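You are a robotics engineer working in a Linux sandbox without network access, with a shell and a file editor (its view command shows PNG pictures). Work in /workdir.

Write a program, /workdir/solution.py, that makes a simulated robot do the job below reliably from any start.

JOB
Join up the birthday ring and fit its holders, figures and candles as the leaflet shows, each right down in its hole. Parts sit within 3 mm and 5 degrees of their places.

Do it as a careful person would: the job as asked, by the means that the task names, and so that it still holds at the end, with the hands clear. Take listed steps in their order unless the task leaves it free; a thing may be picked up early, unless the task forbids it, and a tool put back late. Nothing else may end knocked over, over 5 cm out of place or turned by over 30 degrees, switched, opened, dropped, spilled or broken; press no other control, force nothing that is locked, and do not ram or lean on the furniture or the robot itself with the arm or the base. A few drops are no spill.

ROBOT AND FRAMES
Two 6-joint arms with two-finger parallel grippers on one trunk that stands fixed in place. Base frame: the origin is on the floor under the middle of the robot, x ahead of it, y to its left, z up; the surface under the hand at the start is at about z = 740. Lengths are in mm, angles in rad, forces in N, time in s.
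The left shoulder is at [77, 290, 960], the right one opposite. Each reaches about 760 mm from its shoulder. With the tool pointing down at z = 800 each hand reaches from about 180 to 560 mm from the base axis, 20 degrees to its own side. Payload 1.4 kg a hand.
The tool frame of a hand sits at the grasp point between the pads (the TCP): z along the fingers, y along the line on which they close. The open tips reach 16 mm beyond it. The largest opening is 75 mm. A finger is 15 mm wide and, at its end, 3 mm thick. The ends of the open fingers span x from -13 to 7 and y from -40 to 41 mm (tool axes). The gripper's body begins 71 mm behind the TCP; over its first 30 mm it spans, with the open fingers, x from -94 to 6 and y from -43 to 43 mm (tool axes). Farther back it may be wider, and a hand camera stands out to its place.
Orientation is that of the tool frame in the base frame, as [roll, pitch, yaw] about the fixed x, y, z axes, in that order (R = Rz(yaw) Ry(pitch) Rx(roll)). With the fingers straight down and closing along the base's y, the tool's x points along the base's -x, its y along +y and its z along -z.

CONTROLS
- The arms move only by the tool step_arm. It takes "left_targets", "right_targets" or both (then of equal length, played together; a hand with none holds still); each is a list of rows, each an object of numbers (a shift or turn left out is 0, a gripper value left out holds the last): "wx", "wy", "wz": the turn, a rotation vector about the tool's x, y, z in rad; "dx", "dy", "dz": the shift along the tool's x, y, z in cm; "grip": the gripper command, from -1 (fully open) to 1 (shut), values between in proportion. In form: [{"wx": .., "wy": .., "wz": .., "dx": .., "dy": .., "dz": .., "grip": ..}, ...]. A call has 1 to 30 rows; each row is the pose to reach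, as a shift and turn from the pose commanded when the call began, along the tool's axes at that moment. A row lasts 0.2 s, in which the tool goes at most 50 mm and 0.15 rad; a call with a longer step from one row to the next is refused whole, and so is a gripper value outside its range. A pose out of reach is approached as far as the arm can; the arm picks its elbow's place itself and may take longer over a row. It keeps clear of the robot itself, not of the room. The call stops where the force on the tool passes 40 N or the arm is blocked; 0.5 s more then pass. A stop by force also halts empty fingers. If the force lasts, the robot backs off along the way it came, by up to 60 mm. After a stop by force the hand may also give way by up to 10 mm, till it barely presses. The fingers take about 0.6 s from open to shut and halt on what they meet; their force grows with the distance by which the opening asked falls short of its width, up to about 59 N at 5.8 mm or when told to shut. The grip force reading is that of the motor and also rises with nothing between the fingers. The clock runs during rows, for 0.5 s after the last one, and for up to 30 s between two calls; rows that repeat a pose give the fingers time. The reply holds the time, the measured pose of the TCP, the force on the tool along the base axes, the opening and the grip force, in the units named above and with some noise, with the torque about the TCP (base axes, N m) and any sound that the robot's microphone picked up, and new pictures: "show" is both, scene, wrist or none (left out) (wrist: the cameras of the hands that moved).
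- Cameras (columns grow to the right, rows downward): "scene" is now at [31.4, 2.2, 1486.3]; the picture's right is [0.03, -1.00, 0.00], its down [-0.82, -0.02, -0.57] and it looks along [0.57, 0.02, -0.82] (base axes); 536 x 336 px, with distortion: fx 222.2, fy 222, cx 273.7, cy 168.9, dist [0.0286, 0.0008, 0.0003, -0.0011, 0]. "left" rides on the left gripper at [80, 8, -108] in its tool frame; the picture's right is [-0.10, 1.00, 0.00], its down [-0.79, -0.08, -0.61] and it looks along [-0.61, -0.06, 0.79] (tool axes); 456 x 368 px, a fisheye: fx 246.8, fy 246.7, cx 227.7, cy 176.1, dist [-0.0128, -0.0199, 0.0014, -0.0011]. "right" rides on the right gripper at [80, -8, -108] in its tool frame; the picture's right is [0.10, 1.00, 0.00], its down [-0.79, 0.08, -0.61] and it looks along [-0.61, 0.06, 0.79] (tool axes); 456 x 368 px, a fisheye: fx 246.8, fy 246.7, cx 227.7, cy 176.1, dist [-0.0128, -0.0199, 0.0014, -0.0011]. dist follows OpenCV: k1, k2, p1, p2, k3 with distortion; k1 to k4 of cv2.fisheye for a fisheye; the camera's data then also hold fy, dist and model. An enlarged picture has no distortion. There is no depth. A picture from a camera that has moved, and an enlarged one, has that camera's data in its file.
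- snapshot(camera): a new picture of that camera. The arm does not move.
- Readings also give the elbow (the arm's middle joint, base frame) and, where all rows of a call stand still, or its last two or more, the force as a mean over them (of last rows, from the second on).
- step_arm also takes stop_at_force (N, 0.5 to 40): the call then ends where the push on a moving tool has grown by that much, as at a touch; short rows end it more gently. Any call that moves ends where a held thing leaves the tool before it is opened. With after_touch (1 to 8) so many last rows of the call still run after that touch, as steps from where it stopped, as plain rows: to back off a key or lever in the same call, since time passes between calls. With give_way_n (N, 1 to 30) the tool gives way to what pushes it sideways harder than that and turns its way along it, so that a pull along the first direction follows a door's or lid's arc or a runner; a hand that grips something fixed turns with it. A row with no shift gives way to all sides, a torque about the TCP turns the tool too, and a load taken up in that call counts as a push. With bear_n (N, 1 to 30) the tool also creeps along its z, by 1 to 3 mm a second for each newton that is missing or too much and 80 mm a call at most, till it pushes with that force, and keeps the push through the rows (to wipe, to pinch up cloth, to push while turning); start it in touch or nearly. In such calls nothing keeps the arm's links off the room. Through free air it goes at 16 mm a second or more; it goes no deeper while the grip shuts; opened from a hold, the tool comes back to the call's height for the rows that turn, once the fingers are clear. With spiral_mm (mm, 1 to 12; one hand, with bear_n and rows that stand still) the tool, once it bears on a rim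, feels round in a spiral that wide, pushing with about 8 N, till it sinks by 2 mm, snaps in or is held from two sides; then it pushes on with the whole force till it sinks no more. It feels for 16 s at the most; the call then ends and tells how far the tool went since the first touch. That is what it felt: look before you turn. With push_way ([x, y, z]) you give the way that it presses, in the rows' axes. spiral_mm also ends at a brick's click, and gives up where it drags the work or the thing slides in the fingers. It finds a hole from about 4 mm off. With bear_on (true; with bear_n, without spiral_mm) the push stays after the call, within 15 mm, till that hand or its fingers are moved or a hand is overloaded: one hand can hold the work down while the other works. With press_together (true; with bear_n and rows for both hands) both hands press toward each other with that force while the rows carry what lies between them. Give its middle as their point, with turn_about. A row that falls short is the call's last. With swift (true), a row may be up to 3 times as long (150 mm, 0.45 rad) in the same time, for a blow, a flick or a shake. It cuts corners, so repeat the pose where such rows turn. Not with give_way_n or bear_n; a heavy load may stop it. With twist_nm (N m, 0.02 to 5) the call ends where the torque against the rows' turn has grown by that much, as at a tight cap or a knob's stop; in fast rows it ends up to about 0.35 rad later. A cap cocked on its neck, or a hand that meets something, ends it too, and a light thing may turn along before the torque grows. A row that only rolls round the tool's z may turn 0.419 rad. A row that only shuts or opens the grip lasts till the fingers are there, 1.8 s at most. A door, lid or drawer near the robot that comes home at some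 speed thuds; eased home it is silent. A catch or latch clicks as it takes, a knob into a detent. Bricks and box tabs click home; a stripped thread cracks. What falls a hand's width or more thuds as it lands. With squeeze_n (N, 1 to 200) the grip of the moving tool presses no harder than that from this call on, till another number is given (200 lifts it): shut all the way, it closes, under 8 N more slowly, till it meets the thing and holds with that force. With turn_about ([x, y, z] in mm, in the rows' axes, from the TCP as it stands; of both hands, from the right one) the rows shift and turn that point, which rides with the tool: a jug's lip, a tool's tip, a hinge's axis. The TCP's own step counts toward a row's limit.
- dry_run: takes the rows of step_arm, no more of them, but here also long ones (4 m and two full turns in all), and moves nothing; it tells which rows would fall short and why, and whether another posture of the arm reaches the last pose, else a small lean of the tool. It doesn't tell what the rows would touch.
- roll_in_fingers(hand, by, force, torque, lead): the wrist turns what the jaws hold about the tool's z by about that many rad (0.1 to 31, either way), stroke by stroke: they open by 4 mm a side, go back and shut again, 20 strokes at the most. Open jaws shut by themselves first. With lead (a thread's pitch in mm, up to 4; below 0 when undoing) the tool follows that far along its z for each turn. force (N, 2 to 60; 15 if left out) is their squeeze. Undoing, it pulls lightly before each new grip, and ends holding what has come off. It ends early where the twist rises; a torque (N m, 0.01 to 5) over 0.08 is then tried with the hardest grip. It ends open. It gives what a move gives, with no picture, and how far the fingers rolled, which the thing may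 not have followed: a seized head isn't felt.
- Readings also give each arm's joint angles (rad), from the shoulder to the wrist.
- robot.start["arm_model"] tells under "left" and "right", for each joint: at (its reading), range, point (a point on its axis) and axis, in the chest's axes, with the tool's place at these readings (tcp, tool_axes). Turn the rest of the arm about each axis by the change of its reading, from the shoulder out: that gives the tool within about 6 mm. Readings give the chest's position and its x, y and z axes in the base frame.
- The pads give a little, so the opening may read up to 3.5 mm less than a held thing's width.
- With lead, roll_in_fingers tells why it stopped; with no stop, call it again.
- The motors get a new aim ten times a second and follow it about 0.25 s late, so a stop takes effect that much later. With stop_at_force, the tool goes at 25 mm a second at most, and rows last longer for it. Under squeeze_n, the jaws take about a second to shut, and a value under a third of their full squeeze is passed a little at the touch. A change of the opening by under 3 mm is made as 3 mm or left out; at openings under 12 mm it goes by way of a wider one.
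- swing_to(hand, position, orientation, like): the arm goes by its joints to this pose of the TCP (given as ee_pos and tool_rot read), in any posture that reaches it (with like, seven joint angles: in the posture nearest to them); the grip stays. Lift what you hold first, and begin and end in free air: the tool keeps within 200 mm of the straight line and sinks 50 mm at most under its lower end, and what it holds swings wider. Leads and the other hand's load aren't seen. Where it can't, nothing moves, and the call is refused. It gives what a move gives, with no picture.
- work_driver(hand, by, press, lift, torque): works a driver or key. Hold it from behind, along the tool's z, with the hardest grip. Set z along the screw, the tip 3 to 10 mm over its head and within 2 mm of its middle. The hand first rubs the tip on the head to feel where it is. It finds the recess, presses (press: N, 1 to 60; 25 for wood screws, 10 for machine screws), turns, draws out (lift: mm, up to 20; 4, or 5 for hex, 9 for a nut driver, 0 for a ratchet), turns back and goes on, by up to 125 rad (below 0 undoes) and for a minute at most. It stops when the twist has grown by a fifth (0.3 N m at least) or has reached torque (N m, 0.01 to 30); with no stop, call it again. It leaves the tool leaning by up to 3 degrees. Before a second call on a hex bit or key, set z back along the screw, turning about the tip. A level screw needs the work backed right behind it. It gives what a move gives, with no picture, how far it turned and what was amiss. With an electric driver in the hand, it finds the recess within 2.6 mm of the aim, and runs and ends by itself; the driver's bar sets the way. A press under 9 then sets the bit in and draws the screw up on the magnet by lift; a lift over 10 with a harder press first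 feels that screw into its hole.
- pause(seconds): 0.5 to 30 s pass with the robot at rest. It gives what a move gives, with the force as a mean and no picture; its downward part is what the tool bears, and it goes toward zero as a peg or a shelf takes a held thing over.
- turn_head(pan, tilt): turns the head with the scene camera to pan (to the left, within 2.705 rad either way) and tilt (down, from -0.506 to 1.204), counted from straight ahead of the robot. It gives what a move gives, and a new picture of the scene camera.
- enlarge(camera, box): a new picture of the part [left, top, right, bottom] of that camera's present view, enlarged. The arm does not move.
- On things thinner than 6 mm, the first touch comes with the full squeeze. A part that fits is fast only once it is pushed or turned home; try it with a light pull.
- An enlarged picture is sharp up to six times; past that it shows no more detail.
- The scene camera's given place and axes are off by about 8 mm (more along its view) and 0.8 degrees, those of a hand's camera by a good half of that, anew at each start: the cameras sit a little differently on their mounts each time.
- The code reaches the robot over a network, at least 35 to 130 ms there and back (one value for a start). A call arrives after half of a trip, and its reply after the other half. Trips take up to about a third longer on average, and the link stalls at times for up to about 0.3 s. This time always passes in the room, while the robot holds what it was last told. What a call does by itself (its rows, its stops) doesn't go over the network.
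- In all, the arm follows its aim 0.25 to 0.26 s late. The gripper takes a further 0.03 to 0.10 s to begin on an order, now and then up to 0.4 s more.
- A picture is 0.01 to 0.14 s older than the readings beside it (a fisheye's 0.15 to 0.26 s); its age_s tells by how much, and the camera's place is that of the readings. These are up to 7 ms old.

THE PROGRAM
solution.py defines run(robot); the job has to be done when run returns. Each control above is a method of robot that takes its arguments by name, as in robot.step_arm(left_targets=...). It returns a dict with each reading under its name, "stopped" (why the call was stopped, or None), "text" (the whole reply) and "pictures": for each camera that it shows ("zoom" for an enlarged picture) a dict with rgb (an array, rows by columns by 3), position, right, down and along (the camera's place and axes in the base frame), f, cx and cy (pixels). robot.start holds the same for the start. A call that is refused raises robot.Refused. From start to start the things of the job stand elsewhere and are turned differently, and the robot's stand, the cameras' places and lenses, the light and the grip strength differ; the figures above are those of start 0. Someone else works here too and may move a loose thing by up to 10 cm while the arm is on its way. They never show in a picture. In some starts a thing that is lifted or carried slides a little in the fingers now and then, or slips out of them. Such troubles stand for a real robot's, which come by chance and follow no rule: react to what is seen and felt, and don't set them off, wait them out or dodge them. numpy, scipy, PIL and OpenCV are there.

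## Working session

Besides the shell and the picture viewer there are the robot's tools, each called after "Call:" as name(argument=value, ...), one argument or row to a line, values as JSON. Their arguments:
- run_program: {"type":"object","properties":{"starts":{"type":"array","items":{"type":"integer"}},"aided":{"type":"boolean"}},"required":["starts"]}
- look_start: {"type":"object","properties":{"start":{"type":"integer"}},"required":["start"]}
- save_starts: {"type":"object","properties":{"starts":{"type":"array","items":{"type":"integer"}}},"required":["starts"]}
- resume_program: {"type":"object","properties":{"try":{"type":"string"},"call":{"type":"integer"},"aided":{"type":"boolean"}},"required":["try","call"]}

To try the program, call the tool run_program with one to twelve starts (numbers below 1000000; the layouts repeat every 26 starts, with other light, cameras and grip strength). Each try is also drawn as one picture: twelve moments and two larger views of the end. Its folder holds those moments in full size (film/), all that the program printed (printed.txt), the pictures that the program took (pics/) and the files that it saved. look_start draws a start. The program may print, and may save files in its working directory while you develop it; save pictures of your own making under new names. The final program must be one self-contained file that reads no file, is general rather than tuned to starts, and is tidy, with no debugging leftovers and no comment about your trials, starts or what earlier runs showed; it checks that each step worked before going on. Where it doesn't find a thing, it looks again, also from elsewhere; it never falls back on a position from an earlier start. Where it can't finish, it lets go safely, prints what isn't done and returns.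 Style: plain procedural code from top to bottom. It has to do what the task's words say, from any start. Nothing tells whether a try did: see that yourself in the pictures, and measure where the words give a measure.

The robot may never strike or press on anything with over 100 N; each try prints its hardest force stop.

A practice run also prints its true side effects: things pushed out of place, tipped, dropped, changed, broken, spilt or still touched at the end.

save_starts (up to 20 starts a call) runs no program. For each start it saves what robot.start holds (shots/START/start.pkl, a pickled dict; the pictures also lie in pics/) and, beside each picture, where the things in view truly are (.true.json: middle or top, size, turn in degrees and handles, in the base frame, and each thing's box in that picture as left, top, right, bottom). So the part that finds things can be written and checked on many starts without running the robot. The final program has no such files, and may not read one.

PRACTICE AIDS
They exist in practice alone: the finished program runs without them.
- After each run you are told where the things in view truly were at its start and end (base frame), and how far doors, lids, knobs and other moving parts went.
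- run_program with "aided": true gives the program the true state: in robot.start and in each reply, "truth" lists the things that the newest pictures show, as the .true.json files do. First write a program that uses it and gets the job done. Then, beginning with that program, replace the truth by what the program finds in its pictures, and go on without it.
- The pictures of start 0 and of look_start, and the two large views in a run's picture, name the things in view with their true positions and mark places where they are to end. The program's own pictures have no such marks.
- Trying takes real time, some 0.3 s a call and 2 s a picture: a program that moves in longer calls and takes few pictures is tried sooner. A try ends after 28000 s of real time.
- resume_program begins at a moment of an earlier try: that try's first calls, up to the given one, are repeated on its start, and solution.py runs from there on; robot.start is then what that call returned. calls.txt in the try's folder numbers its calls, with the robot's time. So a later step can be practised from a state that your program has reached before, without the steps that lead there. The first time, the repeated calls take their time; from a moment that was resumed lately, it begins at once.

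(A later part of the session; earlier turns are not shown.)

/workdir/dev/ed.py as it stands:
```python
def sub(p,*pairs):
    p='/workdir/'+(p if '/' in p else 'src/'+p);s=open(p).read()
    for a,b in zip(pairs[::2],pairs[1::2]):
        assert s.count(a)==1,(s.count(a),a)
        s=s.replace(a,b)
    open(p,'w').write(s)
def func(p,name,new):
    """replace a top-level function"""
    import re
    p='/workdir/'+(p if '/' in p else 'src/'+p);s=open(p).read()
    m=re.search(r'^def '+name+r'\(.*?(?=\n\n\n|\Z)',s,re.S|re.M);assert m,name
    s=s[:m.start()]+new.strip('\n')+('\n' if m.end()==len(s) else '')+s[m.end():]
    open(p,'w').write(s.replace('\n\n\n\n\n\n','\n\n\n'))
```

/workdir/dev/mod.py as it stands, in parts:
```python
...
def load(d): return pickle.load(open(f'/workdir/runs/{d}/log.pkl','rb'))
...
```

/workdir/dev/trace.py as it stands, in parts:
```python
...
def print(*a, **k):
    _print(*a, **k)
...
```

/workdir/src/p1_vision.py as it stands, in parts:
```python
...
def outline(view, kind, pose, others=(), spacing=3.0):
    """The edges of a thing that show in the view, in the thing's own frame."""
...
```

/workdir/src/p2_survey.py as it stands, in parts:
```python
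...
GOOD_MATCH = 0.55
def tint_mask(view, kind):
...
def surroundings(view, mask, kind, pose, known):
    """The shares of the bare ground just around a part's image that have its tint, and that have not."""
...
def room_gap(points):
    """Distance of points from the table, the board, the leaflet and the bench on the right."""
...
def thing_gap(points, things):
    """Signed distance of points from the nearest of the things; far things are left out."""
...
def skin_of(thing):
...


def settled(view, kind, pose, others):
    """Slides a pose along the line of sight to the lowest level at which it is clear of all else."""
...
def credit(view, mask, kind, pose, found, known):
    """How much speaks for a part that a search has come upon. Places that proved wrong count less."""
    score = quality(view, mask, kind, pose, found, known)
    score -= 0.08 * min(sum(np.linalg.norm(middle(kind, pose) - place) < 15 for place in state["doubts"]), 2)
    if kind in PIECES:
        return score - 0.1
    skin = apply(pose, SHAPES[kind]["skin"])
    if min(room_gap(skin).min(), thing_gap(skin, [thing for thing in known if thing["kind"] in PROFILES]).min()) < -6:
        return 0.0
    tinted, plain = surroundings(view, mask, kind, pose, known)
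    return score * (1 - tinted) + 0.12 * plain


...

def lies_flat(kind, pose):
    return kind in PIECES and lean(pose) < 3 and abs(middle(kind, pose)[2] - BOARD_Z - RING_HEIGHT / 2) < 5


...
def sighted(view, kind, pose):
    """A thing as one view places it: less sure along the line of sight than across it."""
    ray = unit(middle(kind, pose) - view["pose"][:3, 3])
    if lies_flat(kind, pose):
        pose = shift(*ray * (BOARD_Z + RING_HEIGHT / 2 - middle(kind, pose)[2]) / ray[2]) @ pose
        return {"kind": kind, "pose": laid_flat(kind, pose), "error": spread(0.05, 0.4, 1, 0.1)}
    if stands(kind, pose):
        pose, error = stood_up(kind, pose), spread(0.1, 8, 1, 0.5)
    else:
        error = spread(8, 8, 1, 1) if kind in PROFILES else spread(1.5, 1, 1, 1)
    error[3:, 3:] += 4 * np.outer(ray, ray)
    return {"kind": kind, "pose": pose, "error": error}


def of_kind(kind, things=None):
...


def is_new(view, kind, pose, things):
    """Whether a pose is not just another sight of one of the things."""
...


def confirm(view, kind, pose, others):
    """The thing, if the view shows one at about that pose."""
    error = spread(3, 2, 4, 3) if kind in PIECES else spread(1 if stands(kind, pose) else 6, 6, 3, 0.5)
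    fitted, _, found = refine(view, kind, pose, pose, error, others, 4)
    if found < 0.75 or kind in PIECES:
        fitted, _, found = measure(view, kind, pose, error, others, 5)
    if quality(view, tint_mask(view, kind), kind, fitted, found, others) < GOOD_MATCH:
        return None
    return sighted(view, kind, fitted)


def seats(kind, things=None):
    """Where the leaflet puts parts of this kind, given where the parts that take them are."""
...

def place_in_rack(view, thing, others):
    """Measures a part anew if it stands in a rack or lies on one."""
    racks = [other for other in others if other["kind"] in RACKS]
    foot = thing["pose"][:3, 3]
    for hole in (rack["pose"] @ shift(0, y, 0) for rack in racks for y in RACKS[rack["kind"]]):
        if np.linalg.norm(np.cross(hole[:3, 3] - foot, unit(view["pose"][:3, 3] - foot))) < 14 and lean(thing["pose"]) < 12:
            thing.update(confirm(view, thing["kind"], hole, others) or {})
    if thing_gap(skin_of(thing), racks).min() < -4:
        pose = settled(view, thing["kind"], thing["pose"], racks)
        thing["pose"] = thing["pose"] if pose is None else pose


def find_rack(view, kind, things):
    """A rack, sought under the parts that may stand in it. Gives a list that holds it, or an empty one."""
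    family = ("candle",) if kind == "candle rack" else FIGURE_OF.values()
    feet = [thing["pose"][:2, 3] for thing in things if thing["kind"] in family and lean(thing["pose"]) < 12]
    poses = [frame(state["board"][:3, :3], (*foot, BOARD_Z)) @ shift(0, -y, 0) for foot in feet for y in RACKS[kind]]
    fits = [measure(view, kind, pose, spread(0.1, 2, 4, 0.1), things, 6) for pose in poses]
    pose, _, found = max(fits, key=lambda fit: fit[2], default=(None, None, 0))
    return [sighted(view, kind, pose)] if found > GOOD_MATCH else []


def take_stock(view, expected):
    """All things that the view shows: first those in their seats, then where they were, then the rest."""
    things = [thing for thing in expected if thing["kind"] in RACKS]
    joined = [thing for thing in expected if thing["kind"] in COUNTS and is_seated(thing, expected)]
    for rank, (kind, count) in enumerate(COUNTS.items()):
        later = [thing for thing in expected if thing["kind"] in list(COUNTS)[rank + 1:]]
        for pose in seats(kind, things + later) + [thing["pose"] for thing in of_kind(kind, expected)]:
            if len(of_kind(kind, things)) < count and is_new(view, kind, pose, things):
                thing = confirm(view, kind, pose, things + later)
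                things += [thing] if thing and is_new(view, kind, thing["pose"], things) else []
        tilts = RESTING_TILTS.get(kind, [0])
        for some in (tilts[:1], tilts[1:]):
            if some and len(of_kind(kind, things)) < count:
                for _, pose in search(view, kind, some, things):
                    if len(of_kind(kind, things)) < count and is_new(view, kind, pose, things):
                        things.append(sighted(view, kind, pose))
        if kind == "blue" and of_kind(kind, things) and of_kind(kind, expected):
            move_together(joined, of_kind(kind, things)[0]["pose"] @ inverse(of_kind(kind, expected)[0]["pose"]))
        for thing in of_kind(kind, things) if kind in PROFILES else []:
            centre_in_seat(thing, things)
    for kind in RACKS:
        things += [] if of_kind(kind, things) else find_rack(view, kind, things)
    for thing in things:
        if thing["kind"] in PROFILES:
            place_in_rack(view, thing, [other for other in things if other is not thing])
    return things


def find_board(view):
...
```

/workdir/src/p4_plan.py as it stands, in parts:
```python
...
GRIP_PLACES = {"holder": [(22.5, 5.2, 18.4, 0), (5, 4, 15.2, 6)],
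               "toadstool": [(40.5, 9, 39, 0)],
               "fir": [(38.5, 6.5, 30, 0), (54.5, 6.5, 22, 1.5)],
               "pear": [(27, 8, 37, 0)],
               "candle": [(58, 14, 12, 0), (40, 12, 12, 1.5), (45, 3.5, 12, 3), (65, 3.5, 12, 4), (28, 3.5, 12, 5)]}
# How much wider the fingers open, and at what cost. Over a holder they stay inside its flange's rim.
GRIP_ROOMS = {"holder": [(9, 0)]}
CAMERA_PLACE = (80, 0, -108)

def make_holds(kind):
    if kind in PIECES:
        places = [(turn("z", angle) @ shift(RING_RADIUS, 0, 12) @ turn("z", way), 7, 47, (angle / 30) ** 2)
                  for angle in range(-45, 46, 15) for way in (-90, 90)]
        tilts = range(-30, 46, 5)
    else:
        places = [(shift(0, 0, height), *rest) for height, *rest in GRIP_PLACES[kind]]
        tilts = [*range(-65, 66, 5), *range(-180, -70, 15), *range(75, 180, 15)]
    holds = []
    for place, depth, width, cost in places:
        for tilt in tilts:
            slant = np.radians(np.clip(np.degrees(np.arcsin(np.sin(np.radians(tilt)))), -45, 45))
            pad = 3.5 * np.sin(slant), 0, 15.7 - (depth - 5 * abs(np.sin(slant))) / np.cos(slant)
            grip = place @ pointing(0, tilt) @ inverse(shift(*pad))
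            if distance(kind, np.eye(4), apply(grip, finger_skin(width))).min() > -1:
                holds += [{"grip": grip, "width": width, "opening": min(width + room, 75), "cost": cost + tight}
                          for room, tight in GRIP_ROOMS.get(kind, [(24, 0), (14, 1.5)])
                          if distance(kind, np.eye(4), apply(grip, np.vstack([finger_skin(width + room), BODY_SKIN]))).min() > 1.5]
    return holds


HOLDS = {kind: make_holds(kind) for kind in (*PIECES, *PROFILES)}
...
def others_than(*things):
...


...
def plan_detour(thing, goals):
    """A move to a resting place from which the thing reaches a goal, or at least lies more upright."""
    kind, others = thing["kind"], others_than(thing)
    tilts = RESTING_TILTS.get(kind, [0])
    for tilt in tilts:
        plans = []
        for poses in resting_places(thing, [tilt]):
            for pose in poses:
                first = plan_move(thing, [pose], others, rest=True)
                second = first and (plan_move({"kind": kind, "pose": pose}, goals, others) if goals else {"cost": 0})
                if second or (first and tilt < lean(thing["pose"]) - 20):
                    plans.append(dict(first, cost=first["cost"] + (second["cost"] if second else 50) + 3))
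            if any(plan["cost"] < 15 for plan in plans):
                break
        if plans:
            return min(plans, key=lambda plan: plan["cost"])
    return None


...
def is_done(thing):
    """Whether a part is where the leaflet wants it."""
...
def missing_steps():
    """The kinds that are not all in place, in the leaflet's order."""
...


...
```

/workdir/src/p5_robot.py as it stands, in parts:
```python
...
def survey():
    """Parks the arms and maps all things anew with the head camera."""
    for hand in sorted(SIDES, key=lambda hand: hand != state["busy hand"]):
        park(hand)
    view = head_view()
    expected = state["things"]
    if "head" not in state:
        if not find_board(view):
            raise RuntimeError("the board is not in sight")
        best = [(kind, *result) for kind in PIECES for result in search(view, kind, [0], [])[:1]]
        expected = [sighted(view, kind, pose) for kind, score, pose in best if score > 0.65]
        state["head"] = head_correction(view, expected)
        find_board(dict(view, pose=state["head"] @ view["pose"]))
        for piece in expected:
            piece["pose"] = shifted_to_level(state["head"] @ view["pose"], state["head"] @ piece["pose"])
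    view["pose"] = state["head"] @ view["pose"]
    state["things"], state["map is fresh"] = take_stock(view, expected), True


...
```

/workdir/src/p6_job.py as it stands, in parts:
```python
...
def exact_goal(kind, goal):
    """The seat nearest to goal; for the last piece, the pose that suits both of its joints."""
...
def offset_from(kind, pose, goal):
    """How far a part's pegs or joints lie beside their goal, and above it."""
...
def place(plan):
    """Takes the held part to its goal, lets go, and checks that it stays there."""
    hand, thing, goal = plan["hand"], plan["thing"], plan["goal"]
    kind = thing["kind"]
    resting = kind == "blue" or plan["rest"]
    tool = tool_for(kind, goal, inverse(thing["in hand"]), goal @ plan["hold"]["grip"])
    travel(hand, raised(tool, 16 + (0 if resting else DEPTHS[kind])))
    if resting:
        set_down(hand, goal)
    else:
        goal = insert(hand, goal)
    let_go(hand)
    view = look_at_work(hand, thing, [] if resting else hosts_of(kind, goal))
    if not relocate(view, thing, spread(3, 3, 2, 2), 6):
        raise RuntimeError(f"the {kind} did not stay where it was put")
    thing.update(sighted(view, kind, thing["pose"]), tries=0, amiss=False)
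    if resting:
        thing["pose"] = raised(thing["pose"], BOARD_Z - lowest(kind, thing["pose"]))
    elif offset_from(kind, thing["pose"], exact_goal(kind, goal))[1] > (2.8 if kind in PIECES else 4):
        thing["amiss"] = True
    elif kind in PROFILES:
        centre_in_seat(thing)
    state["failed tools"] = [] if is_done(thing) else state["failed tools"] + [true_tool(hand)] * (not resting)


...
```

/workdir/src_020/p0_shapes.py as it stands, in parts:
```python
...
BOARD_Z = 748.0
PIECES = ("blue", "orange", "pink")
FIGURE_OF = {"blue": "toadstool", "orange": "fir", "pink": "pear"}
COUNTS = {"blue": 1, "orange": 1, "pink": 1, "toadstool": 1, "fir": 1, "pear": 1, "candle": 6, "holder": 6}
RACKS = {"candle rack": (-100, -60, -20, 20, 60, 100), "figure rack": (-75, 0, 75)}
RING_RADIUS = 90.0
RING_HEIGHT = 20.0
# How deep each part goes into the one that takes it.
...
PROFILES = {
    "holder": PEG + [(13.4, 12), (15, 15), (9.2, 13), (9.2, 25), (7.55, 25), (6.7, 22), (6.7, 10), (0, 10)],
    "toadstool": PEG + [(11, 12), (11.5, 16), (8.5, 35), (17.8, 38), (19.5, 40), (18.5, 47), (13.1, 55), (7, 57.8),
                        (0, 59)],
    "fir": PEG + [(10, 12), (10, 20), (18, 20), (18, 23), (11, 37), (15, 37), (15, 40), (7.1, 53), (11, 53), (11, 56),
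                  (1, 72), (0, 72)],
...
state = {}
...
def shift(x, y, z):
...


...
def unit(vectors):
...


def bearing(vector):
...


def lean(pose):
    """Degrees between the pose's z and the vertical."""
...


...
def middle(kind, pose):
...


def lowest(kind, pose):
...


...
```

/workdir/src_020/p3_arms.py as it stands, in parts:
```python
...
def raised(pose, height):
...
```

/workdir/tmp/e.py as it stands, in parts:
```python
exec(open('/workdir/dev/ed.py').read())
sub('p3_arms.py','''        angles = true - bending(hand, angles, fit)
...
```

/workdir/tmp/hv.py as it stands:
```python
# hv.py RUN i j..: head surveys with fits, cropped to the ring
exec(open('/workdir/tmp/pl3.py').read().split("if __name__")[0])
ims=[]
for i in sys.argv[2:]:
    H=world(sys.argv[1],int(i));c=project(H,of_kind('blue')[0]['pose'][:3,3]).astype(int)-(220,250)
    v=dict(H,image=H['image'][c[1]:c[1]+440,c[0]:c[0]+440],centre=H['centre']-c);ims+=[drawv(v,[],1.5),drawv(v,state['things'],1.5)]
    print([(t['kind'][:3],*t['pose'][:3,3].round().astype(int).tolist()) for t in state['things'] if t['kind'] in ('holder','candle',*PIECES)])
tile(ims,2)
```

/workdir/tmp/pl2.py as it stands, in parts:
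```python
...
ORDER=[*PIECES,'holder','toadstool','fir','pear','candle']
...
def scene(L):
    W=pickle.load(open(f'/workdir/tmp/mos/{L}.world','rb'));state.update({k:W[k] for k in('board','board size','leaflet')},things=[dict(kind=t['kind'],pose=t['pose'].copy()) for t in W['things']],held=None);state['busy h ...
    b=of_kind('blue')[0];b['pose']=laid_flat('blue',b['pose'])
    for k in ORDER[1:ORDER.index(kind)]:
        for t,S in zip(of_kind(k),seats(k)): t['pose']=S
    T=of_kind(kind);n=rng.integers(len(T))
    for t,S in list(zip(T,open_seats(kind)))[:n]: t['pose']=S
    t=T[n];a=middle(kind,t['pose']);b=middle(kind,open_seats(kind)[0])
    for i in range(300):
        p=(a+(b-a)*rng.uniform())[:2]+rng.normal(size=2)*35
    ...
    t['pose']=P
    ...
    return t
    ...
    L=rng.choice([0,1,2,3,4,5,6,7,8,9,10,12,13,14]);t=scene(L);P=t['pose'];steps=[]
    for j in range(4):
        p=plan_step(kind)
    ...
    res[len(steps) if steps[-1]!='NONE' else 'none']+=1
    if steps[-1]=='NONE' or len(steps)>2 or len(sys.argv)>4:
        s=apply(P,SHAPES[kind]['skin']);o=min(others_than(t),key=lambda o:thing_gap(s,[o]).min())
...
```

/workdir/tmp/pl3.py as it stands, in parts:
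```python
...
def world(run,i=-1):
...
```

View /workdir/tmp/a.png

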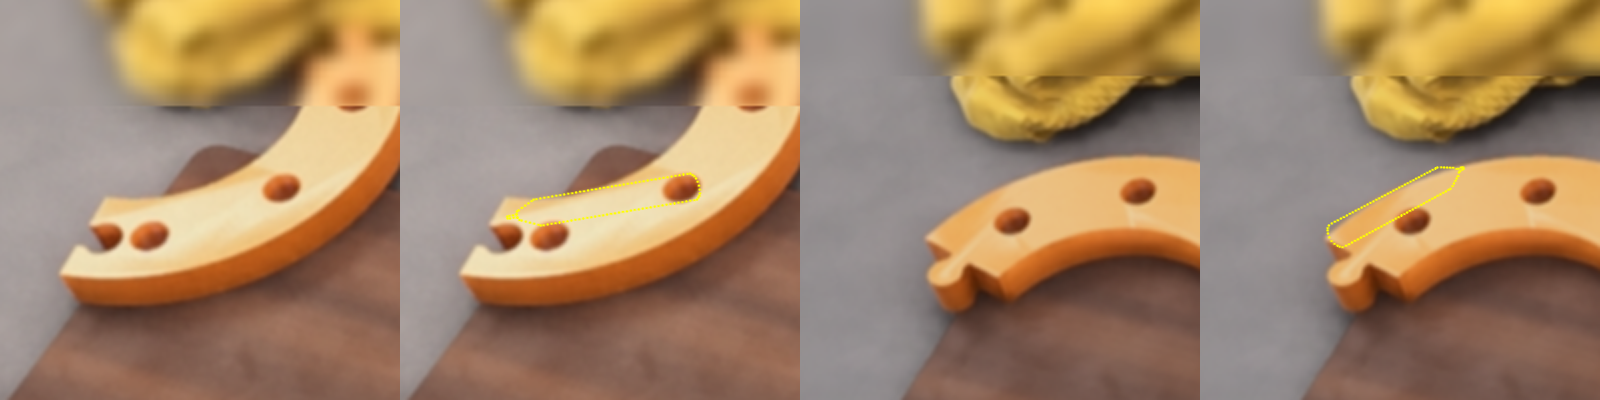

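```bash
cd /workdir; python3 - <<'E'
exec(open('/workdir/dev/ed.py').read())
sub('src/p2_survey.py','''    if min(room_gap(skin).min(), thing_gap(skin, [thing for thing in known if thing["kind"] in PROFILES]).min()) < -6:
        return 0.0
    tinted, plain = surroundings(view, mask, kind, pose, known)
    return score * (1 - tinted) + 0.12 * plain
''','''    if min(room_gap(skin).min(), thing_gap(skin, known).min()) < -6:
        return 0.0
    shown = len(outline(view, kind, pose, known)[0]) / max(len(outline(view, kind, pose)[0]), 1)
    tinted, plain = surroundings(view, mask, kind, pose, known)
    return score * min(0.3 + shown, 1) * (1 - tinted) + 0.15 * plain
''','''        for pose in seats(kind, things + later) + [thing["pose"] for thing in of_kind(kind, expected)]:
''','''        former = [thing["pose"] for thing in of_kind(kind, expected)]
        for pose in seats(kind, things + later) + former + rack_holes(kind, things):
''','''"""All things that the view shows: first those in their seats, then where they were, then the rest."""''',
'''"""All things that the view shows: first those in their seats, where they were and in the racks, then the rest."""''')
func('src/p2_survey.py','place_in_rack','''def rack_holes(kind, things):
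    """The poses in which a part of this kind stands in its rack."""
    return [rack["pose"] @ shift(0, y, 0) for rack in of_kind(RACK_OF.get(kind), things) for y in RACKS[rack["kind"]]]


def place_in_rack(view, thing, others):
    """Measures a part anew if it stands in its rack or lies on one."""
    racks = [other for other in others if other["kind"] in RACKS]
    foot = thing["pose"][:3, 3]
    ray = unit(view["pose"][:3, 3] - foot)
    for hole in rack_holes(thing["kind"], racks):
        if np.linalg.norm(np.cross(hole[:3, 3] - foot, ray)) < 14 and lean(thing["pose"]) < 12:
            thing.update(confirm(view, thing["kind"], hole, others) or {})
    if thing_gap(skin_of(thing), racks).min() < -4:
        pose = settled(view, thing["kind"], thing["pose"], racks)
        thing["pose"] = thing["pose"] if pose is None else pose
''')
sub('src/p2_survey.py','''    family = ("candle",) if kind == "candle rack" else FIGURE_OF.values()
    feet = [thing["pose"][:2, 3] for thing in things if thing["kind"] in family and lean(thing["pose"]) < 12]
''','''    feet = [thing["pose"][:2, 3] for thing in things if RACK_OF.get(thing["kind"]) == kind and lean(thing["pose"]) < 12]
''')
sub('src/p0_shapes.py','''RING_RADIUS = 90.0
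''','''RACK_OF = {"candle": "candle rack", **dict.fromkeys(FIGURE_OF.values(), "figure rack")}
RING_RADIUS = 90.0
''')
E
cat > tmp/sv3.py <<'E'
# sv3.py RUN..: redo the later surveys, with the map shifted; list seat scores
exec(open('/workdir/tmp/pl3.py').read().split("if __name__")[0])
_q=quality;_c=confirm
def quality(*a):
    global LQ;LQ=_q(*a);return LQ
def confirm(view,kind,pose,others):
    r=_c(view,kind,pose,others)
    if kind in PROFILES and abs(pose[2,3]-748)>4: Q.setdefault(kind[:3],[]).append('%d'%(100*LQ))
    return r
for run in sys.argv[1:]:
    V=pickle.load(open(f'/workdir/runs/{run}/trace.pkl','rb'))[1];n=sum(v['tag']=='head' for v in V)
    for i in range(1,min(n,4)):
        H=world(run,i);j=[k for k,v in enumerate(V) if v['tag']=='head'][i];exp=[dict(t) for t in V[j-1]['things']];Q={}
        state['things']=take_stock(H,exp)
        print(run[4:],i,len(state['things']),missing_steps()[:1],' '.join(k+':'+'/'.join(q) for k,q in Q.items()),'off',max([round(float(min(np.linalg.norm(t['pose'][:2,3]-s[:2,3]) for s in seats(t['kind']))),1) for t in state['things'] if t['kind'] in PIECES]),flush=True)
E
(python3 tmp/sv3.py 020_start{26,27,29,30,32} > tmp/o0.txt &) ; python3 tmp/sv3.py 020_start{33,34,37,40,41,42} 017_start{5,9,11,14}; cat tmp/o0.txt
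```

```text
start33 1 20 [] toa:95 fir:75 pea:80 can:87/81/83/85/78/87 hol:82/83/81/82/75/78 off 0.7
start34 1 20 [] toa:97 fir:80 pea:85 can:88/85/79/83/86/86 hol:75/83/85/85/79/79 off 0.7
start37 1 20 ['blue'] toa:93 fir:81 pea:76 can:85/82/77/88/80/79 hol:81/79/77/89/79/81 off 3.9
start37 2 19 ['candle'] toa:96 fir:80 pea:81 can:81/88/11/31/86/85/14/93/17 hol:77/76/82/92/79/79 off 0.8
start37 3 20 ['candle'] toa:96 fir:80 pea:77 can:82/87/9/22/82/85/6 hol:76/76/78/88/79/82 off 0.7
start40 1 20 [] toa:93 fir:82 pea:82 can:83/82/86/75/81/84 hol:78/79/77/76/78/75 off 0.7
start41 1 20 ['fir'] toa:94 fir:11/3 pea:10 can:10/7/25/9/19/15 hol:82/88/85/85/82/71 off 0.9
start41 2 20 ['candle'] toa:97 fir:79 pea:78 can:79/83/76/88/80/77 hol:76/80/80/77/68/77 off 1.1
start42 1 20 [] toa:98 fir:76 pea:83 can:83/79/81/80/78/80 hol:80/86/86/81/82/77 off 1.2
start5 1 19 ['holder'] toa:8 fir:10/62 pea:8 can:15/10/6/21/29/13 hol:84/88/83/81/15/78/14 off 0.8
start5 2 19 ['fir'] toa:97 fir:11/9 pea:10 can:15/17/9/16/25/13 hol:85/86/89/81/91/79 off 0.8
start9 1 19 ['orange'] toa:8 fir:64 pea:8 hol:16/14/11/14/85 off 380.8
start9 2 19 ['orange'] toa:8 fir:67 pea:6 hol:15/13/13/14/90 off 380.8
start9 3 19 ['orange'] toa:8 fir:66 pea:7 hol:15/14/12/14/91 off 380.8
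start11 1 19 ['pear'] toa:96 fir:76 pea:8/7 can:12/25/32/14/11/6 hol:86/87/81/86/78/80 off 0.6
start11 2 20 ['pear'] toa:96 fir:77 pea:7/3 can:11/24/32/11/14/7 hol:84/89/81/87/82/76 off 0.7
start11 3 19 ['pear'] toa:96 fir:75 pea:5/6 can:11/20/33/12/12/8 hol:83/89/80/86/78/78 off 0.7
start14 1 19 ['holder'] toa:8 fir:10/76 pea:11 can:24/11/10/14/11 hol:81/83/86/81/15/76/8 off 1.4
start14 2 19 ['orange'] toa:88 fir:10/10 pea:10 can:13/26/10/19/7 hol:86/87/82/79/80/74 off 3.2
start14 3 20 ['fir'] toa:91 fir:12/0 pea:10 can:15/22/7/15/18/5 hol:87/87/84/82/81/71 off 1.0
start26 1 20 [] toa:91 fir:79 pea:78 can:80/83/81/84/85/84 hol:75/82/76/78/73/75 off 0.8
start27 1 20 ['holder'] toa:8 fir:9 pea:10 hol:16/16/28/23/16/14 off 0.8
start27 2 20 ['holder'] toa:93 fir:69 pea:73 can:6/83/11/73/21/30 hol:16/85/76/89/85/78/16 off 0.8
start27 3 20 [] toa:90 fir:66 pea:79 can:86/79/76/77/77/81 hol:77/78/78/74/82/77 off 0.8
start29 1 20 [] toa:93 fir:78 pea:79 can:78/86/76/85/78/87 hol:81/83/78/82/73/77 off 0.7
start30 1 20 [] toa:94 fir:64 pea:81 can:76/77/76/76/88/83 hol:75/78/77/73/76/69 off 1.5
start32 1 20 ['holder'] toa:7 fir:9 pea:9 can:16/9/30/16 hol:86/88/87/86/15/14/24/26 off 1.0
start32 2 20 ['holder'] toa:6 fir:9 pea:9 can:14/9/20/14 hol:84/87/85/85/14/14/22/30 off 1.0
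start32 3 20 ['holder'] toa:8 fir:9 pea:8 can:14/9/22/17 hol:84/87/83/84/14/15/28/27 off 1.0
```

```bash
cd /workdir; sed -i "s/if kind in PROFILES and abs(pose\[2,3\]-748)>4:/if kind in PIECES:/; s/,'off',max/,[k for k in COUNTS if len(of_kind(k))<COUNTS[k]],[t['kind'] for t in exp if 'in hand' in t and abs(t['pose'][2,3]-755)>14],'off',max/" tmp/sv3.py; (python3 tmp/sv3.py 020_start{26,27,30,37} > tmp/o0.txt &) ; python3 tmp/sv3.py 020_start34 017_start{5,9,11,14}; cat tmp/o0.txt
```

```text
start34 1 20 [] blu:90 ora:90 pin:94 [] [] off 0.7
start5 1 19 ['holder'] blu:88 ora:89 pin:98 ['holder'] [] off 0.8
start5 2 19 ['fir'] blu:82 ora:88 pin:97 ['fir'] ['fir'] off 0.8
start9 1 19 ['orange'] blu:95 ora:5/6 pin:6/98 ['orange'] ['orange'] off 380.8
start9 2 19 ['orange'] blu:94 ora:5/4 pin:6/98 ['orange'] ['orange'] off 380.8
start9 3 19 ['orange'] blu:95 ora:5/4 pin:6/99 ['orange'] ['orange'] off 380.8
start11 1 19 ['pear'] blu:88 ora:87 pin:98 ['pear'] ['pear'] off 0.6
start11 2 20 ['pear'] blu:93 ora:86 pin:96 [] ['pear'] off 0.7
start11 3 19 ['pear'] blu:87 ora:86 pin:96 ['pear'] ['pear'] off 0.7
start14 1 19 ['holder'] blu:83 ora:88 pin:95 ['holder'] [] off 1.4
start14 2 19 ['orange'] blu:86 ora:85 pin:91 ['fir'] [] off 3.2
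start14 3 20 ['fir'] blu:86 ora:85 pin:93 [] ['fir'] off 1.0
start26 1 20 [] blu:88 ora:90 pin:96 [] [] off 0.8
start27 1 20 ['holder'] blu:94 ora:96 pin:98 [] [] off 0.8
start27 2 20 ['holder'] blu:86 ora:87 pin:98 [] [] off 0.8
start27 3 20 [] blu:85 ora:87 pin:93 [] [] off 0.8
start30 1 20 [] blu:85 ora:93 pin:93 [] [] off 1.5
start37 1 20 ['blue'] blu:24 ora:95 pin:93 [] ['candle', 'candle', 'candle', 'candle', 'candle', 'candle'] off 3.9
start37 2 19 ['candle'] blu:75 ora:85 pin:88 ['candle'] [] off 0.8
start37 3 20 ['candle'] blu:86 ora:91 pin:90 [] [] off 0.7
```

```bash
cd /workdir; cat > tmp/s37.py <<'E'
exec(open('/workdir/tmp/pl3.py').read().split("if __name__")[0])
run,i=sys.argv[1],int(sys.argv[2])
V=pickle.load(open(f'/workdir/runs/{run}/trace.pkl','rb'))[1]
H=world(run,i);j=[k for k,v in enumerate(V) if v['tag']=='head'][i];exp=[dict(t) for t in V[j-1]['things']]
_s=search
def search(v,k,tl,kn):
    r=_s(v,k,tl,kn);print(k,[(round(float(q),2),middle(k,p).round(1).tolist(),round(float(lean(p)),1)) for q,p in r[:3]]);return r
state['things']=take_stock(H,exp)
for t in state['things']:
    if t['kind'] in PIECES: print(t['kind'],t['pose'][:3,3],lean(t['pose']),bearing(t['pose'][:3,0]),is_done(t))
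print(missing_steps())
E
python3 tmp/s37.py 020_start37 1;python3 tmp/s37.py 017_start14 2
```

```text
blue [(0.59, [469.0, 174.1, 763.3], 0.1), (0.59, [469.0, 174.1, 763.3], 0.1), (0.58, [469.1, 174.1, 763.2], 0.1)]
blue [408.09 209.92 753.39] 0.12979636964067748 -30.47247811731494 False
orange [411.71 211.13 748.  ] 0.0 89.9484357179455 False
pink [411.8 211.1 748. ] 0.0 -149.92430531940016 False
['blue', 'orange', 'pink', 'candle']
fir []
fir []
blue [408.66 199.16 748.  ] 0.0 -1.6405083931741022 True
orange [405.59 198.1  753.01] 0.5416804937421541 118.5095009279973 False
pink [408.91 199.93 748.  ] 0.0 -121.79233299504477 True
['orange', 'fir', 'pear', 'candle']
```

```bash
cd /workdir; sed -i 's/take_stock(H,exp)/take_stock(H,take_stock(H,exp))/' tmp/s37.py tmp/sv3.py; python3 tmp/s37.py 020_start37 1;python3 tmp/s37.py 017_start14 2; python3 tmp/hv.py 017_start14 2
```

```text
blue [(0.59, [469.0, 174.1, 763.3], 0.1), (0.59, [469.0, 174.1, 763.3], 0.1), (0.58, [469.1, 174.1, 763.2], 0.1)]
blue [408.07 209.9  753.36] 0.10095858258165838 -30.4702383816251 False
orange [411.71 211.13 748.  ] 0.0 89.9161013030051 False
pink [411.82 211.12 748.  ] 0.0 -149.85960061160154 False
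['blue', 'orange', 'pink']
fir []
fir []
fir []
fir []
blue [408.64 199.18 748.  ] 0.0 -1.6855405859676391 True
orange [408.21 200.05 748.  ] 0.0 118.84885841340137 True
pink [408.83 199.79 748.  ] 0.0 -121.48657672993343 True
['fir', 'pear', 'candle']
[('blu', 409, 199, 748), ('ora', 408, 200, 748), ('pin', 409, 200, 748), ('can', 530, -126, 748), ('can', 529, -45, 748), ('can', 530, -166, 748), ('can', 529, 35, 748), ('can', 530, -86, 748), ('can', 529, -6, 748), ('hol', 324, 172, 757), ('hol', 324, 232, 758), ('hol', 479, 256, 756), ('hol', 426, 288, 756), ('hol', 423, 111, 756), ('hol', 476, 140, 757)]
```

View /workdir/tmp/a.png

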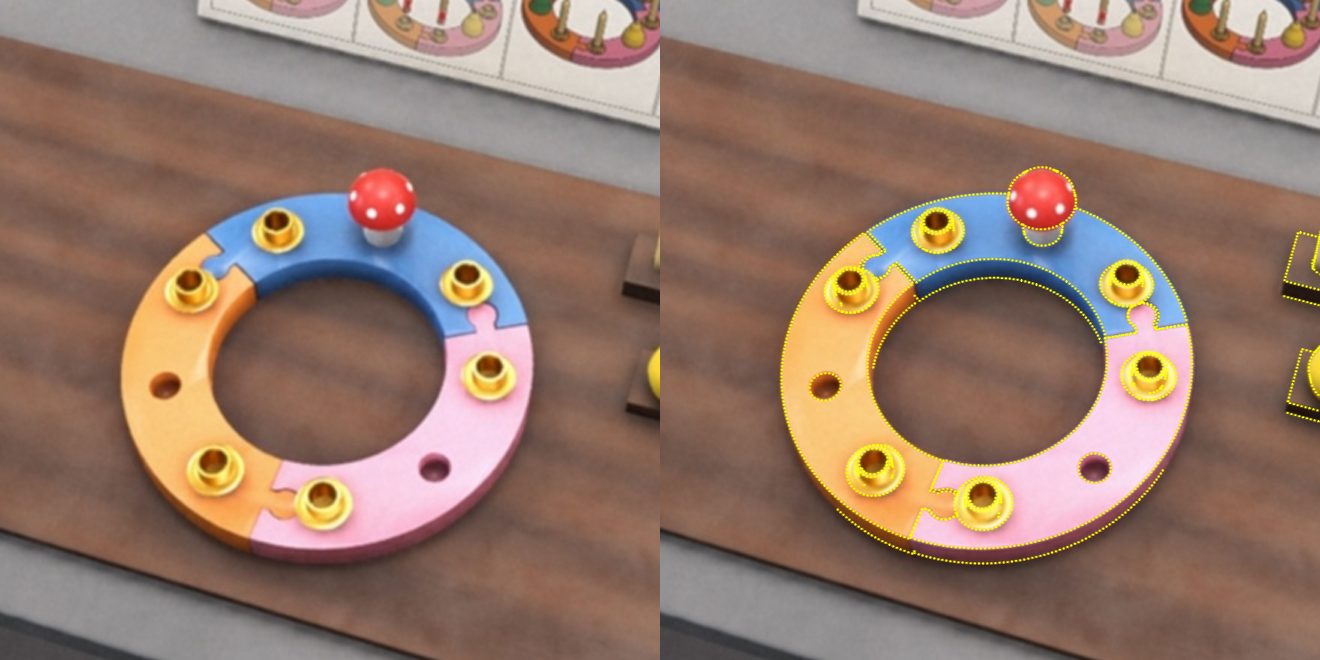

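```bash
cd /workdir; cat > tmp/after.py <<'E'
# after.py RUN..: raw measure of each part after its release
exec(open('/workdir/dev/mod.py').read())
import re,collections
R=collections.defaultdict(list)
for run in sys.argv[1:]:
    V=pickle.load(open(f'/workdir/runs/{run}/trace.pkl','rb'))[1];T=open(f'/workdir/runs/{run}/trace.txt').read().split('\n');byn={v['n']:v for v in V}
    for i,l in enumerate(T):
        if 'placed; done: True' in l:
            m=[re.search(r'#(\d+) see',x) for x in T[i-3:i]];n=int([x for x in m if x][-1][1]);f=byn[n]['fits'][-1];k=f['kind']
            S=seats(k,f['others']+[dict(kind=k,pose=f['pose'])])
            if k=='blue': continue
            S=min(S,key=lambda s:np.linalg.norm(s[:3,3]-f['pose'][:3,3]));R[k].append((*offset_from(k,f['pose'],S),lean(f['pose']),f['found']))
for k,r in R.items():
    r=np.array(r);print(k,len(r),'beside/above/lean/found  min',r.min(0),'med',np.median(r,0),'max',r.max(0))
E
python3 tmp/after.py 020_start{26,27,29,30,32,33,34,37,40,41,42}
```

```text
orange 11 beside/above/lean/found  min [ 0.33 -0.16  0.3   0.9 ] med [0.81 0.95 0.46 0.94] max [1.18 1.35 0.55 0.98]
pink 11 beside/above/lean/found  min [0.49 0.13 0.43 0.89] med [0.78 1.14 0.66 0.92] max [1.24 1.85 0.86 0.93]
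holder 65 beside/above/lean/found  min [ 0.07 -1.27  0.06  0.86] med [0.52 0.01 0.34 0.94] max [1.18 0.69 1.19 0.98]
toadstool 10 beside/above/lean/found  min [ 0.22 -1.22  0.08  0.95] med [ 0.72 -0.44  0.28  0.97] max [1.37 0.14 0.59 0.99]
fir 10 beside/above/lean/found  min [ 0.07 -0.66  0.11  0.83] med [0.62 0.18 0.27 0.85] max [1.73 0.6  0.53 0.9 ]
pear 10 beside/above/lean/found  min [ 0.2  -0.99  0.13  0.93] med [ 0.69 -0.52  0.38  0.94] max [1.31 0.54 0.58 0.97]
candle 60 beside/above/lean/found  min [ 0.68 -0.92  0.13  0.86] med [ 1.46 -0.07  0.6   0.92] max [3.18 0.92 2.85 0.95]
```

```bash
cd /workdir; python3 - <<'E'
exec(open('/workdir/dev/ed.py').read())
sub('src/p2_survey.py','''def lies_flat(kind, pose):
    return kind in PIECES and lean(pose) < 3 and abs(middle(kind, pose)[2] - BOARD_Z - RING_HEIGHT / 2) < 5
''','''def lies_flat(kind, pose, slack=4.0):
    return kind in PIECES and lean(pose) < 3 and abs(middle(kind, pose)[2] - BOARD_Z - RING_HEIGHT / 2) < slack
''','''    ray = unit(middle(kind, pose) - view["pose"][:3, 3])
    if lies_flat(kind, pose):
''','''    sight = middle(kind, pose) - view["pose"][:3, 3]
    ray = unit(sight)
    if lies_flat(kind, pose, 2 + np.linalg.norm(sight) / 120):
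''','''    if quality(view, tint_mask(view, kind), kind, fitted, found, others) < GOOD_MATCH:''','''    if quality(view, tint_mask(view, kind), kind, fitted, found, others) < GOOD_MATCH - 0.05:''',
'''            place_in_rack(view, thing, [other for other in things if other is not thing])
    return things''','''            place_in_rack(view, thing, [other for other in things if other is not thing])
    for thing in things:
        thing["amiss"] = any(old.get("amiss") and not is_new(view, thing["kind"], thing["pose"], [old]) for old in expected)
    return things''')
sub('src/p5_robot.py','''    state["things"], state["map is fresh"] = take_stock(view, expected), True
''','''    # The second round knows what hides what.
    state["things"], state["map is fresh"] = take_stock(view, take_stock(view, expected)), True
''')
sub('src/p6_job.py','''    thing.update(sighted(view, kind, thing["pose"]), tries=0, amiss=False)
    if resting:
        thing["pose"] = raised(thing["pose"], BOARD_Z - lowest(kind, thing["pose"]))
    elif offset_from(kind, thing["pose"], exact_goal(kind, goal))[1] > (2.8 if kind in PIECES else 4):
        thing["amiss"] = True
    elif kind in PROFILES:
''','''    too_high = not resting and offset_from(kind, thing["pose"], exact_goal(kind, goal))[1] > 2.8
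    thing.update(sighted(view, kind, thing["pose"]), tries=0, amiss=too_high)
    if resting:
        thing["pose"] = raised(thing["pose"], BOARD_Z - lowest(kind, thing["pose"]))
    elif kind in PROFILES and not too_high:
''')
E
python3 tmp/s37.py 020_start37 1 | tail -1; grep -B3 -A9 '!! Try' runs/020_start41/trace.txt | sed 's/\[real.*//; s/  */ /g; s/\[ /[/g; s/can([^)]*) //g' | cut -c1-150 | head -30; grep "PICK\|PLACE" runs/020_start41/trace.txt | grep fir | cut -c1-80; (python3 tmp/pl2.py holder 30 1 > tmp/o0.txt; python3 tmp/pl2.py pear 15 1 >> tmp/o0.txt;  python3 tmp/pl2.py toadstool 15 1 >> tmp/o0.txt) & (python3 tmp/pl2.py candle 30 1 > tmp/o1.txt; python3 tmp/pl2.py fir 15 1 >> tmp/o1.txt); wait; cat tmp/o0.txt tmp/o1.txt
```

```text
[]
 650.0 picked 28.9
 650.0 PLACE #333 fir [394. -103. 770.] tilt 10 
 659.4 STOPPED step_arm stopped in row 5 (right hand): the held thing left the tool; the commanded pose is now the measured one
 659.4 !! Trying again: the right arm was stopped: stopped in row 5 (right hand): the held thing left the tool; the commanded pose is now the measured
 661.1 !! Trying again: the fir slipped out of the fingers
 669.3 SURVEY 20 missing ['fir', 'pear', 'candle'] fir(400,-96,770/99) pea(459,4,748/0) 
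 669.3 PICK #349 fir left [400. -96. 770.] tilt 54 cost 12.2 rest 
 690.5 travel to [354. -80. 812.] err [0.7 3.2 -1.1]
 690.5 #354 see fir f=834 found 0.90 d [4.7 -1.8 1. -1.2 0.1 2.7] sd [3.1 0.9 0.6 0.6 0.3 0.1]
 695.0 ease [-2. -3.1 -40.6] err [0.2 0.8 -0.7] F [-0.3, -0.2, 0.7]
 695.0 #356 see fir f=1141 found 0.73 d [-0. 0. -0.1 0.3 -0.7 0.2] sd [6.5 2.2 1.2 0.6 0.2 0.1]
 699.5 ease [0.2 -1.4 0.9] err [-0.2 1.1 -0.5] F [0.5, 0.3, -2.4]
 699.5 #358 see fir f=1154 found 0.77 d [0.2 -0.1 0.1 0.2 0.1 0.3] sd [4.1 1.4 0.8 0.2 0.1 0.1]
 706.6 ease [-0. -1.4 25.4] err [0.5 1.5 -0.6] F [-0.3, -0.6, -1.1]
 625.2 PICK #324 fir right [ 429. -219.  762.] tilt 10 cost 48.4 rest [real 2366
 650.0 PLACE #333 fir [ 394. -103.  770.] tilt 10 [real 2410 cpu 68]
 669.3 PICK #349 fir left [400. -96. 770.] tilt 54 cost 12.2 rest [real 2502 cpu
 706.6 PLACE #360 fir [343.  14. 748.] tilt -44 [real 2569 cpu 76]
 736.2 PICK #372 fir left [345.  15. 748.] tilt 9 cost 0.0  [real 2703 cpu 78]
 761.0 PLACE #381 fir [364. 273. 756.] tilt 9 [real 2763 cpu 78]
6 [437. 145. 760.] lean 62 dir 152 near blue 7 NONE
4 [420.  17. 760.] lean 180 dir -89 near pink 14 l-14>44(62) r-15>43(11) l36>-24(4)
6 [332. 130. 760.] lean 62 dir 100 near pink 1 NONE
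6 [320. 225. 760.] lean 180 dir 165 near pink 1 l-15>44(62) r0>58(14) l36>-24(4)
4 [400. -40. 760.] lean 180 dir -44 near figure rack 24 l-14>44(62) r-15>43(11) l36>-24(4)
13 [357. 318. 760.] lean 180 dir -70 near orange 41 l-14>44(61) r30>-28(15) l41>-19(4)
8 [354.  78. 760.] lean 180 dir 152 near blue 50 l-15>44(62) r-15>43(11) l36>-24(4)
8 [342. -15. 760.] lean 180 dir -41 near blue 50 l-14>44(62) r-15>43(11) l36>-24(4)
5 [315. -56. 760.] lean 180 dir 94 near blue 50 l-15>44(62) r-15>43(12) l36>-24(4)
4 [333.  29. 762.] lean 120 dir 28 near pink 18 NONE
1 [179. -69. 752.] lean 180 dir -172 near blue 50 l-15>44(62) r-15>43(11) l36>-24(4)
5 [385.  53. 760.] lean 62 dir -91 near figure rack 2 NONE
13 [336. 181. 762.] lean 120 dir 161 near pink 0 NONE
holder [np.float64(0.0), np.float64(61.76255446183274), np.float64(120.11373315098244), np.float64(180.0)] {'none': 5, 3: 8, 1: 7, 2: 10} 65s
12 [343. -16. 782.] lean 180 dir -89 near figure rack 30 l-29>45(57) r-14>12(10) l52>-24(5)
12 [273.  46. 782.] lean 180 dir 3 near pink 5 l-29>45(57) r-14>12(10) l52>-24(5)
12 [366. -28. 782.] lean 180 dir 174 near figure rack 8 l-29>45(57) r-14>12(10) l52>-24(5)
7 [463.  75. 768.] lean 77 dir -178 near figure rack 12 NONE
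1 [337. -44. 782.] lean 180 dir 45 near figure rack 31 l59>-15(57) r0>-27(11) l52>-24(5)
pear [np.float64(0.0), np.float64(77.47119229084849), np.float64(104.03624346792648), np.float64(180.0)] {2: 9, 3: 4, 1: 1, 'none': 1} 63s
6 [409. 125. 777.] lean 155 dir 10 near pink 10 NONE
7 [514. 120. 773.] lean 124 dir 109 near blue 0 NONE
12 [372. 132. 777.] lean 170 dir 58 near blue 19 l22>-25(57) l34>-16(11) l48>-24(5)
3 [487.  63. 777.] lean 170 dir -147 near figure rack 8 l-5>40(57) r34>-16(12) l48>-24(5)
12 [ 432. -123.  773.] lean 124 dir -62 near candle rack 1 NONE
6 [440. 107. 764.] lean 73 dir 143 near candle rack 1 NONE
7 [436.  57. 764.] lean 73 dir 26 near figure rack 1 NONE
3 [423. -13. 773.] lean 124 dir 113 near figure rack 6 NONE
10 [418. 136. 764.] lean 73 dir -110 near figure rack 12 NONE
3 [500.  73. 777.] lean 170 dir 90 near candle rack 9 l20>-25(55) l34>-16(10) l48>-24(4)
7 [485.  88. 773.] lean 124 dir -155 near pink 13 NONE
5 [452. -56. 777.] lean 155 dir -30 near figure rack 0 NONE
0 [554.  78. 777.] lean 170 dir -12 near candle rack 1 l-16>40(58) r-19>31(11) l48>-24(5)
toadstool [np.float64(0.0), np.float64(73.11320887605596), np.float64(124.01934998982647), np.float64(155.34410125591842), np.float64(170.27242144859838)] {'none': 9, 3: 4, 2: 2} 160s
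13 [454.  49. 754.] lean 90 dir 93 near candle rack 6 NONE
9 [ 508. -117.  754.] lean 90 dir 104 near candle rack 2 NONE
6 [330. 268. 763.] lean 100 dir 112 near orange 7 l10>10(72) l50>-49(11) l9>9(0)
1 [341.  -1. 763.] lean 100 dir -177 near pink 7 r10>10(63) r-35>65(14) l9>9(1)
6 [375. 269. 763.] lean 100 dir 71 near blue 16 l10>10(71) l50>-49(11) l9>9(0)
1 [336. -84. 763.] lean 100 dir 75 near figure rack 26 r-10>-10(68) r-35>65(14) l9>9(1)
6 [344.  87. 763.] lean 100 dir -166 near figure rack 13 l10>10(70) l50>-49(11) l9>9(0)
13 [361. -45. 763.] lean 100 dir 57 near figure rack 12 l10>10(72) l50>-49(11) l9>9(0)
14 [ 474. -198.  761.] lean 100 dir -15 near figure rack 12 r34>34(51) l50>-49(12) l9>9(0)
3 [ 399. -136.  763.] lean 100 dir 34 near figure rack 16 r4>4(48) l55>-44(12) l9>9(0)
fir [np.float64(0.0), np.float64(100.00797980144135)] {3: 8, 2: 7} 35sTraceback (most recent call last):
  File "/workdir/tmp/pl2.py", line 24, in <module>
    L=rng.choice([0,1,2,3,4,5,6,7,8,9,10,12,13,14]);t=scene(L);P=t['pose'];steps=[]
                                                      ~~~~~^^^
  File "/workdir/tmp/pl2.py", line 15, in scene
    t=T[n];a=middle(kind,t['pose']);b=middle(kind,open_seats(kind)[0])
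                                                  ~~~~~~~~~~~~~~~~^^^
IndexError: list index out of range
```

```bash
cd /workdir; python3 - <<'E'
exec(open('/workdir/dev/ed.py').read())
sub('src/p4_plan.py','''               "toadstool": [(40.5, 9, 39, 0)],
               "fir": [(38.5, 6.5, 30, 0), (54.5, 6.5, 22, 1.5)],
               "pear": [(27, 8, 37, 0)],
''','''               "toadstool": [(40.5, 9, 39, 0), (40.5, 4, 39, 5), (6, 4, 15.2, 8)],
               "fir": [(38.5, 6.5, 30, 0), (54.5, 6.5, 22, 1.5), (6, 4, 15.2, 8)],
               "pear": [(27, 8, 37, 0), (27, 4, 37, 5), (6, 4, 15.2, 8)],
''','''GRIP_ROOMS = {"holder": [(9, 0)]}
''','''GRIP_ROOMS = {**dict.fromkeys(COUNTS, [(24, 0), (14, 1.5), (7, 6)]), "holder": [(9, 0), (5, 6)]}
''','GRIP_ROOMS.get(kind, [(24, 0), (14, 1.5)])','GRIP_ROOMS[kind]',
'''    """A move to a resting place from which the thing reaches a goal, or at least lies more upright."""
    kind, others = thing["kind"], others_than(thing)
''','''    """A move to a resting place from which the thing reaches a goal, or at least lies more upright or freer."""
    kind, others = thing["kind"], others_than(thing)
    hemmed_in = thing_gap(skin_of(thing), others).min() < 25
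''','''if second or (first and tilt < lean(thing["pose"]) - 20):''','''if second or (first and (tilt < lean(thing["pose"]) - 20 or hemmed_in)):''')
sub('tmp/pl2.py',"""    T=of_kind(kind);n""","""    for k in ORDER[1:ORDER.index(kind)]: assert sum(map(is_done,of_kind(k)))==COUNTS[k],(L,k)
    T=of_kind(kind);n""","for t,S in zip(of_kind(k),seats(k)): t['pose']=S","for t,S in zip(of_kind(k),seats(k)): t['pose']=S.copy()","for j in range(4)","for j in range(5)","or len(steps)>2 or","or len(steps)>3 or")
E
python3 - <<'E'
exec(open('/workdir/dev/mod.py').read())
print({k:len(h) for k,h in HOLDS.items()})
for L in range(15):
    W=pickle.load(open(f'/workdir/tmp/mos/{L}.world','rb'));print(L,len(W['things']),end='; ')
E
(python3 tmp/pl2.py holder 30 1 > tmp/o0.txt; python3 tmp/pl2.py toadstool 15 1 >> tmp/o0.txt) 2>&1 & (python3 tmp/pl2.py candle 30 1 > tmp/o1.txt 2>&1; python3 tmp/pl2.py pear 15 1 >> tmp/o1.txt); wait; cat tmp/o0.txt tmp/o1.txt | sed 's/np.float64([^)]*)//g'
```

```text
{'blue': 398, 'orange': 398, 'pink': 398, 'holder': 75, 'toadstool': 277, 'fir': 233, 'pear': 271, 'candle': 630}
0 20; 1 20; 2 20; 3 20; 4 20; 5 20; 6 19; 7 20; 8 20; 9 20; 10 20; 11 20; 12 20; 13 20; 14 20; Traceback (most recent call last):
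  File "/workdir/tmp/pl2.py", line 25, in <module>
    L=rng.choice([0,1,2,3,4,5,6,7,8,9,10,12,13,14]);t=scene(L);P=t['pose'];steps=[]
                                                      ~~~~~^^^
  File "/workdir/tmp/pl2.py", line 13, in scene
    for k in ORDER[1:ORDER.index(kind)]: assert sum(map(is_done,of_kind(k)))==COUNTS[k],(L,k)
                                                ^^^^^^^^^^^^^^^^^^^^^^^^^^^^^^^^^^^^^^^
AssertionError: (np.int64(6), 'holder')
6 [437. 145. 760.] lean 62 dir 152 near blue 7 NONE
6 [332. 130. 760.] lean 62 dir 100 near pink 1 NONE
13 [336. 181. 762.] lean 120 dir 161 near pink 0 NONE
holder [, , , ] {'none': 3, 3: 9, 1: 8, 2: 10} 55s
Traceback (most recent call last):
  File "/workdir/tmp/pl2.py", line 25, in <module>
    L=rng.choice([0,1,2,3,4,5,6,7,8,9,10,12,13,14]);t=scene(L);P=t['pose'];steps=[]
                                                      ~~~~~^^^
  File "/workdir/tmp/pl2.py", line 13, in scene
    for k in ORDER[1:ORDER.index(kind)]: assert sum(map(is_done,of_kind(k)))==COUNTS[k],(L,k)
                                                ^^^^^^^^^^^^^^^^^^^^^^^^^^^^^^^^^^^^^^^
AssertionError: (np.int64(6), 'holder')Traceback (most recent call last):
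  File "/workdir/tmp/pl2.py", line 25, in <module>
    L=rng.choice([0,1,2,3,4,5,6,7,8,9,10,12,13,14]);t=scene(L);P=t['pose'];steps=[]
                                                      ~~~~~^^^
  File "/workdir/tmp/pl2.py", line 13, in scene
    for k in ORDER[1:ORDER.index(kind)]: assert sum(map(is_done,of_kind(k)))==COUNTS[k],(L,k)
                                                ^^^^^^^^^^^^^^^^^^^^^^^^^^^^^^^^^^^^^^^
AssertionError: (np.int64(6), 'holder')
```

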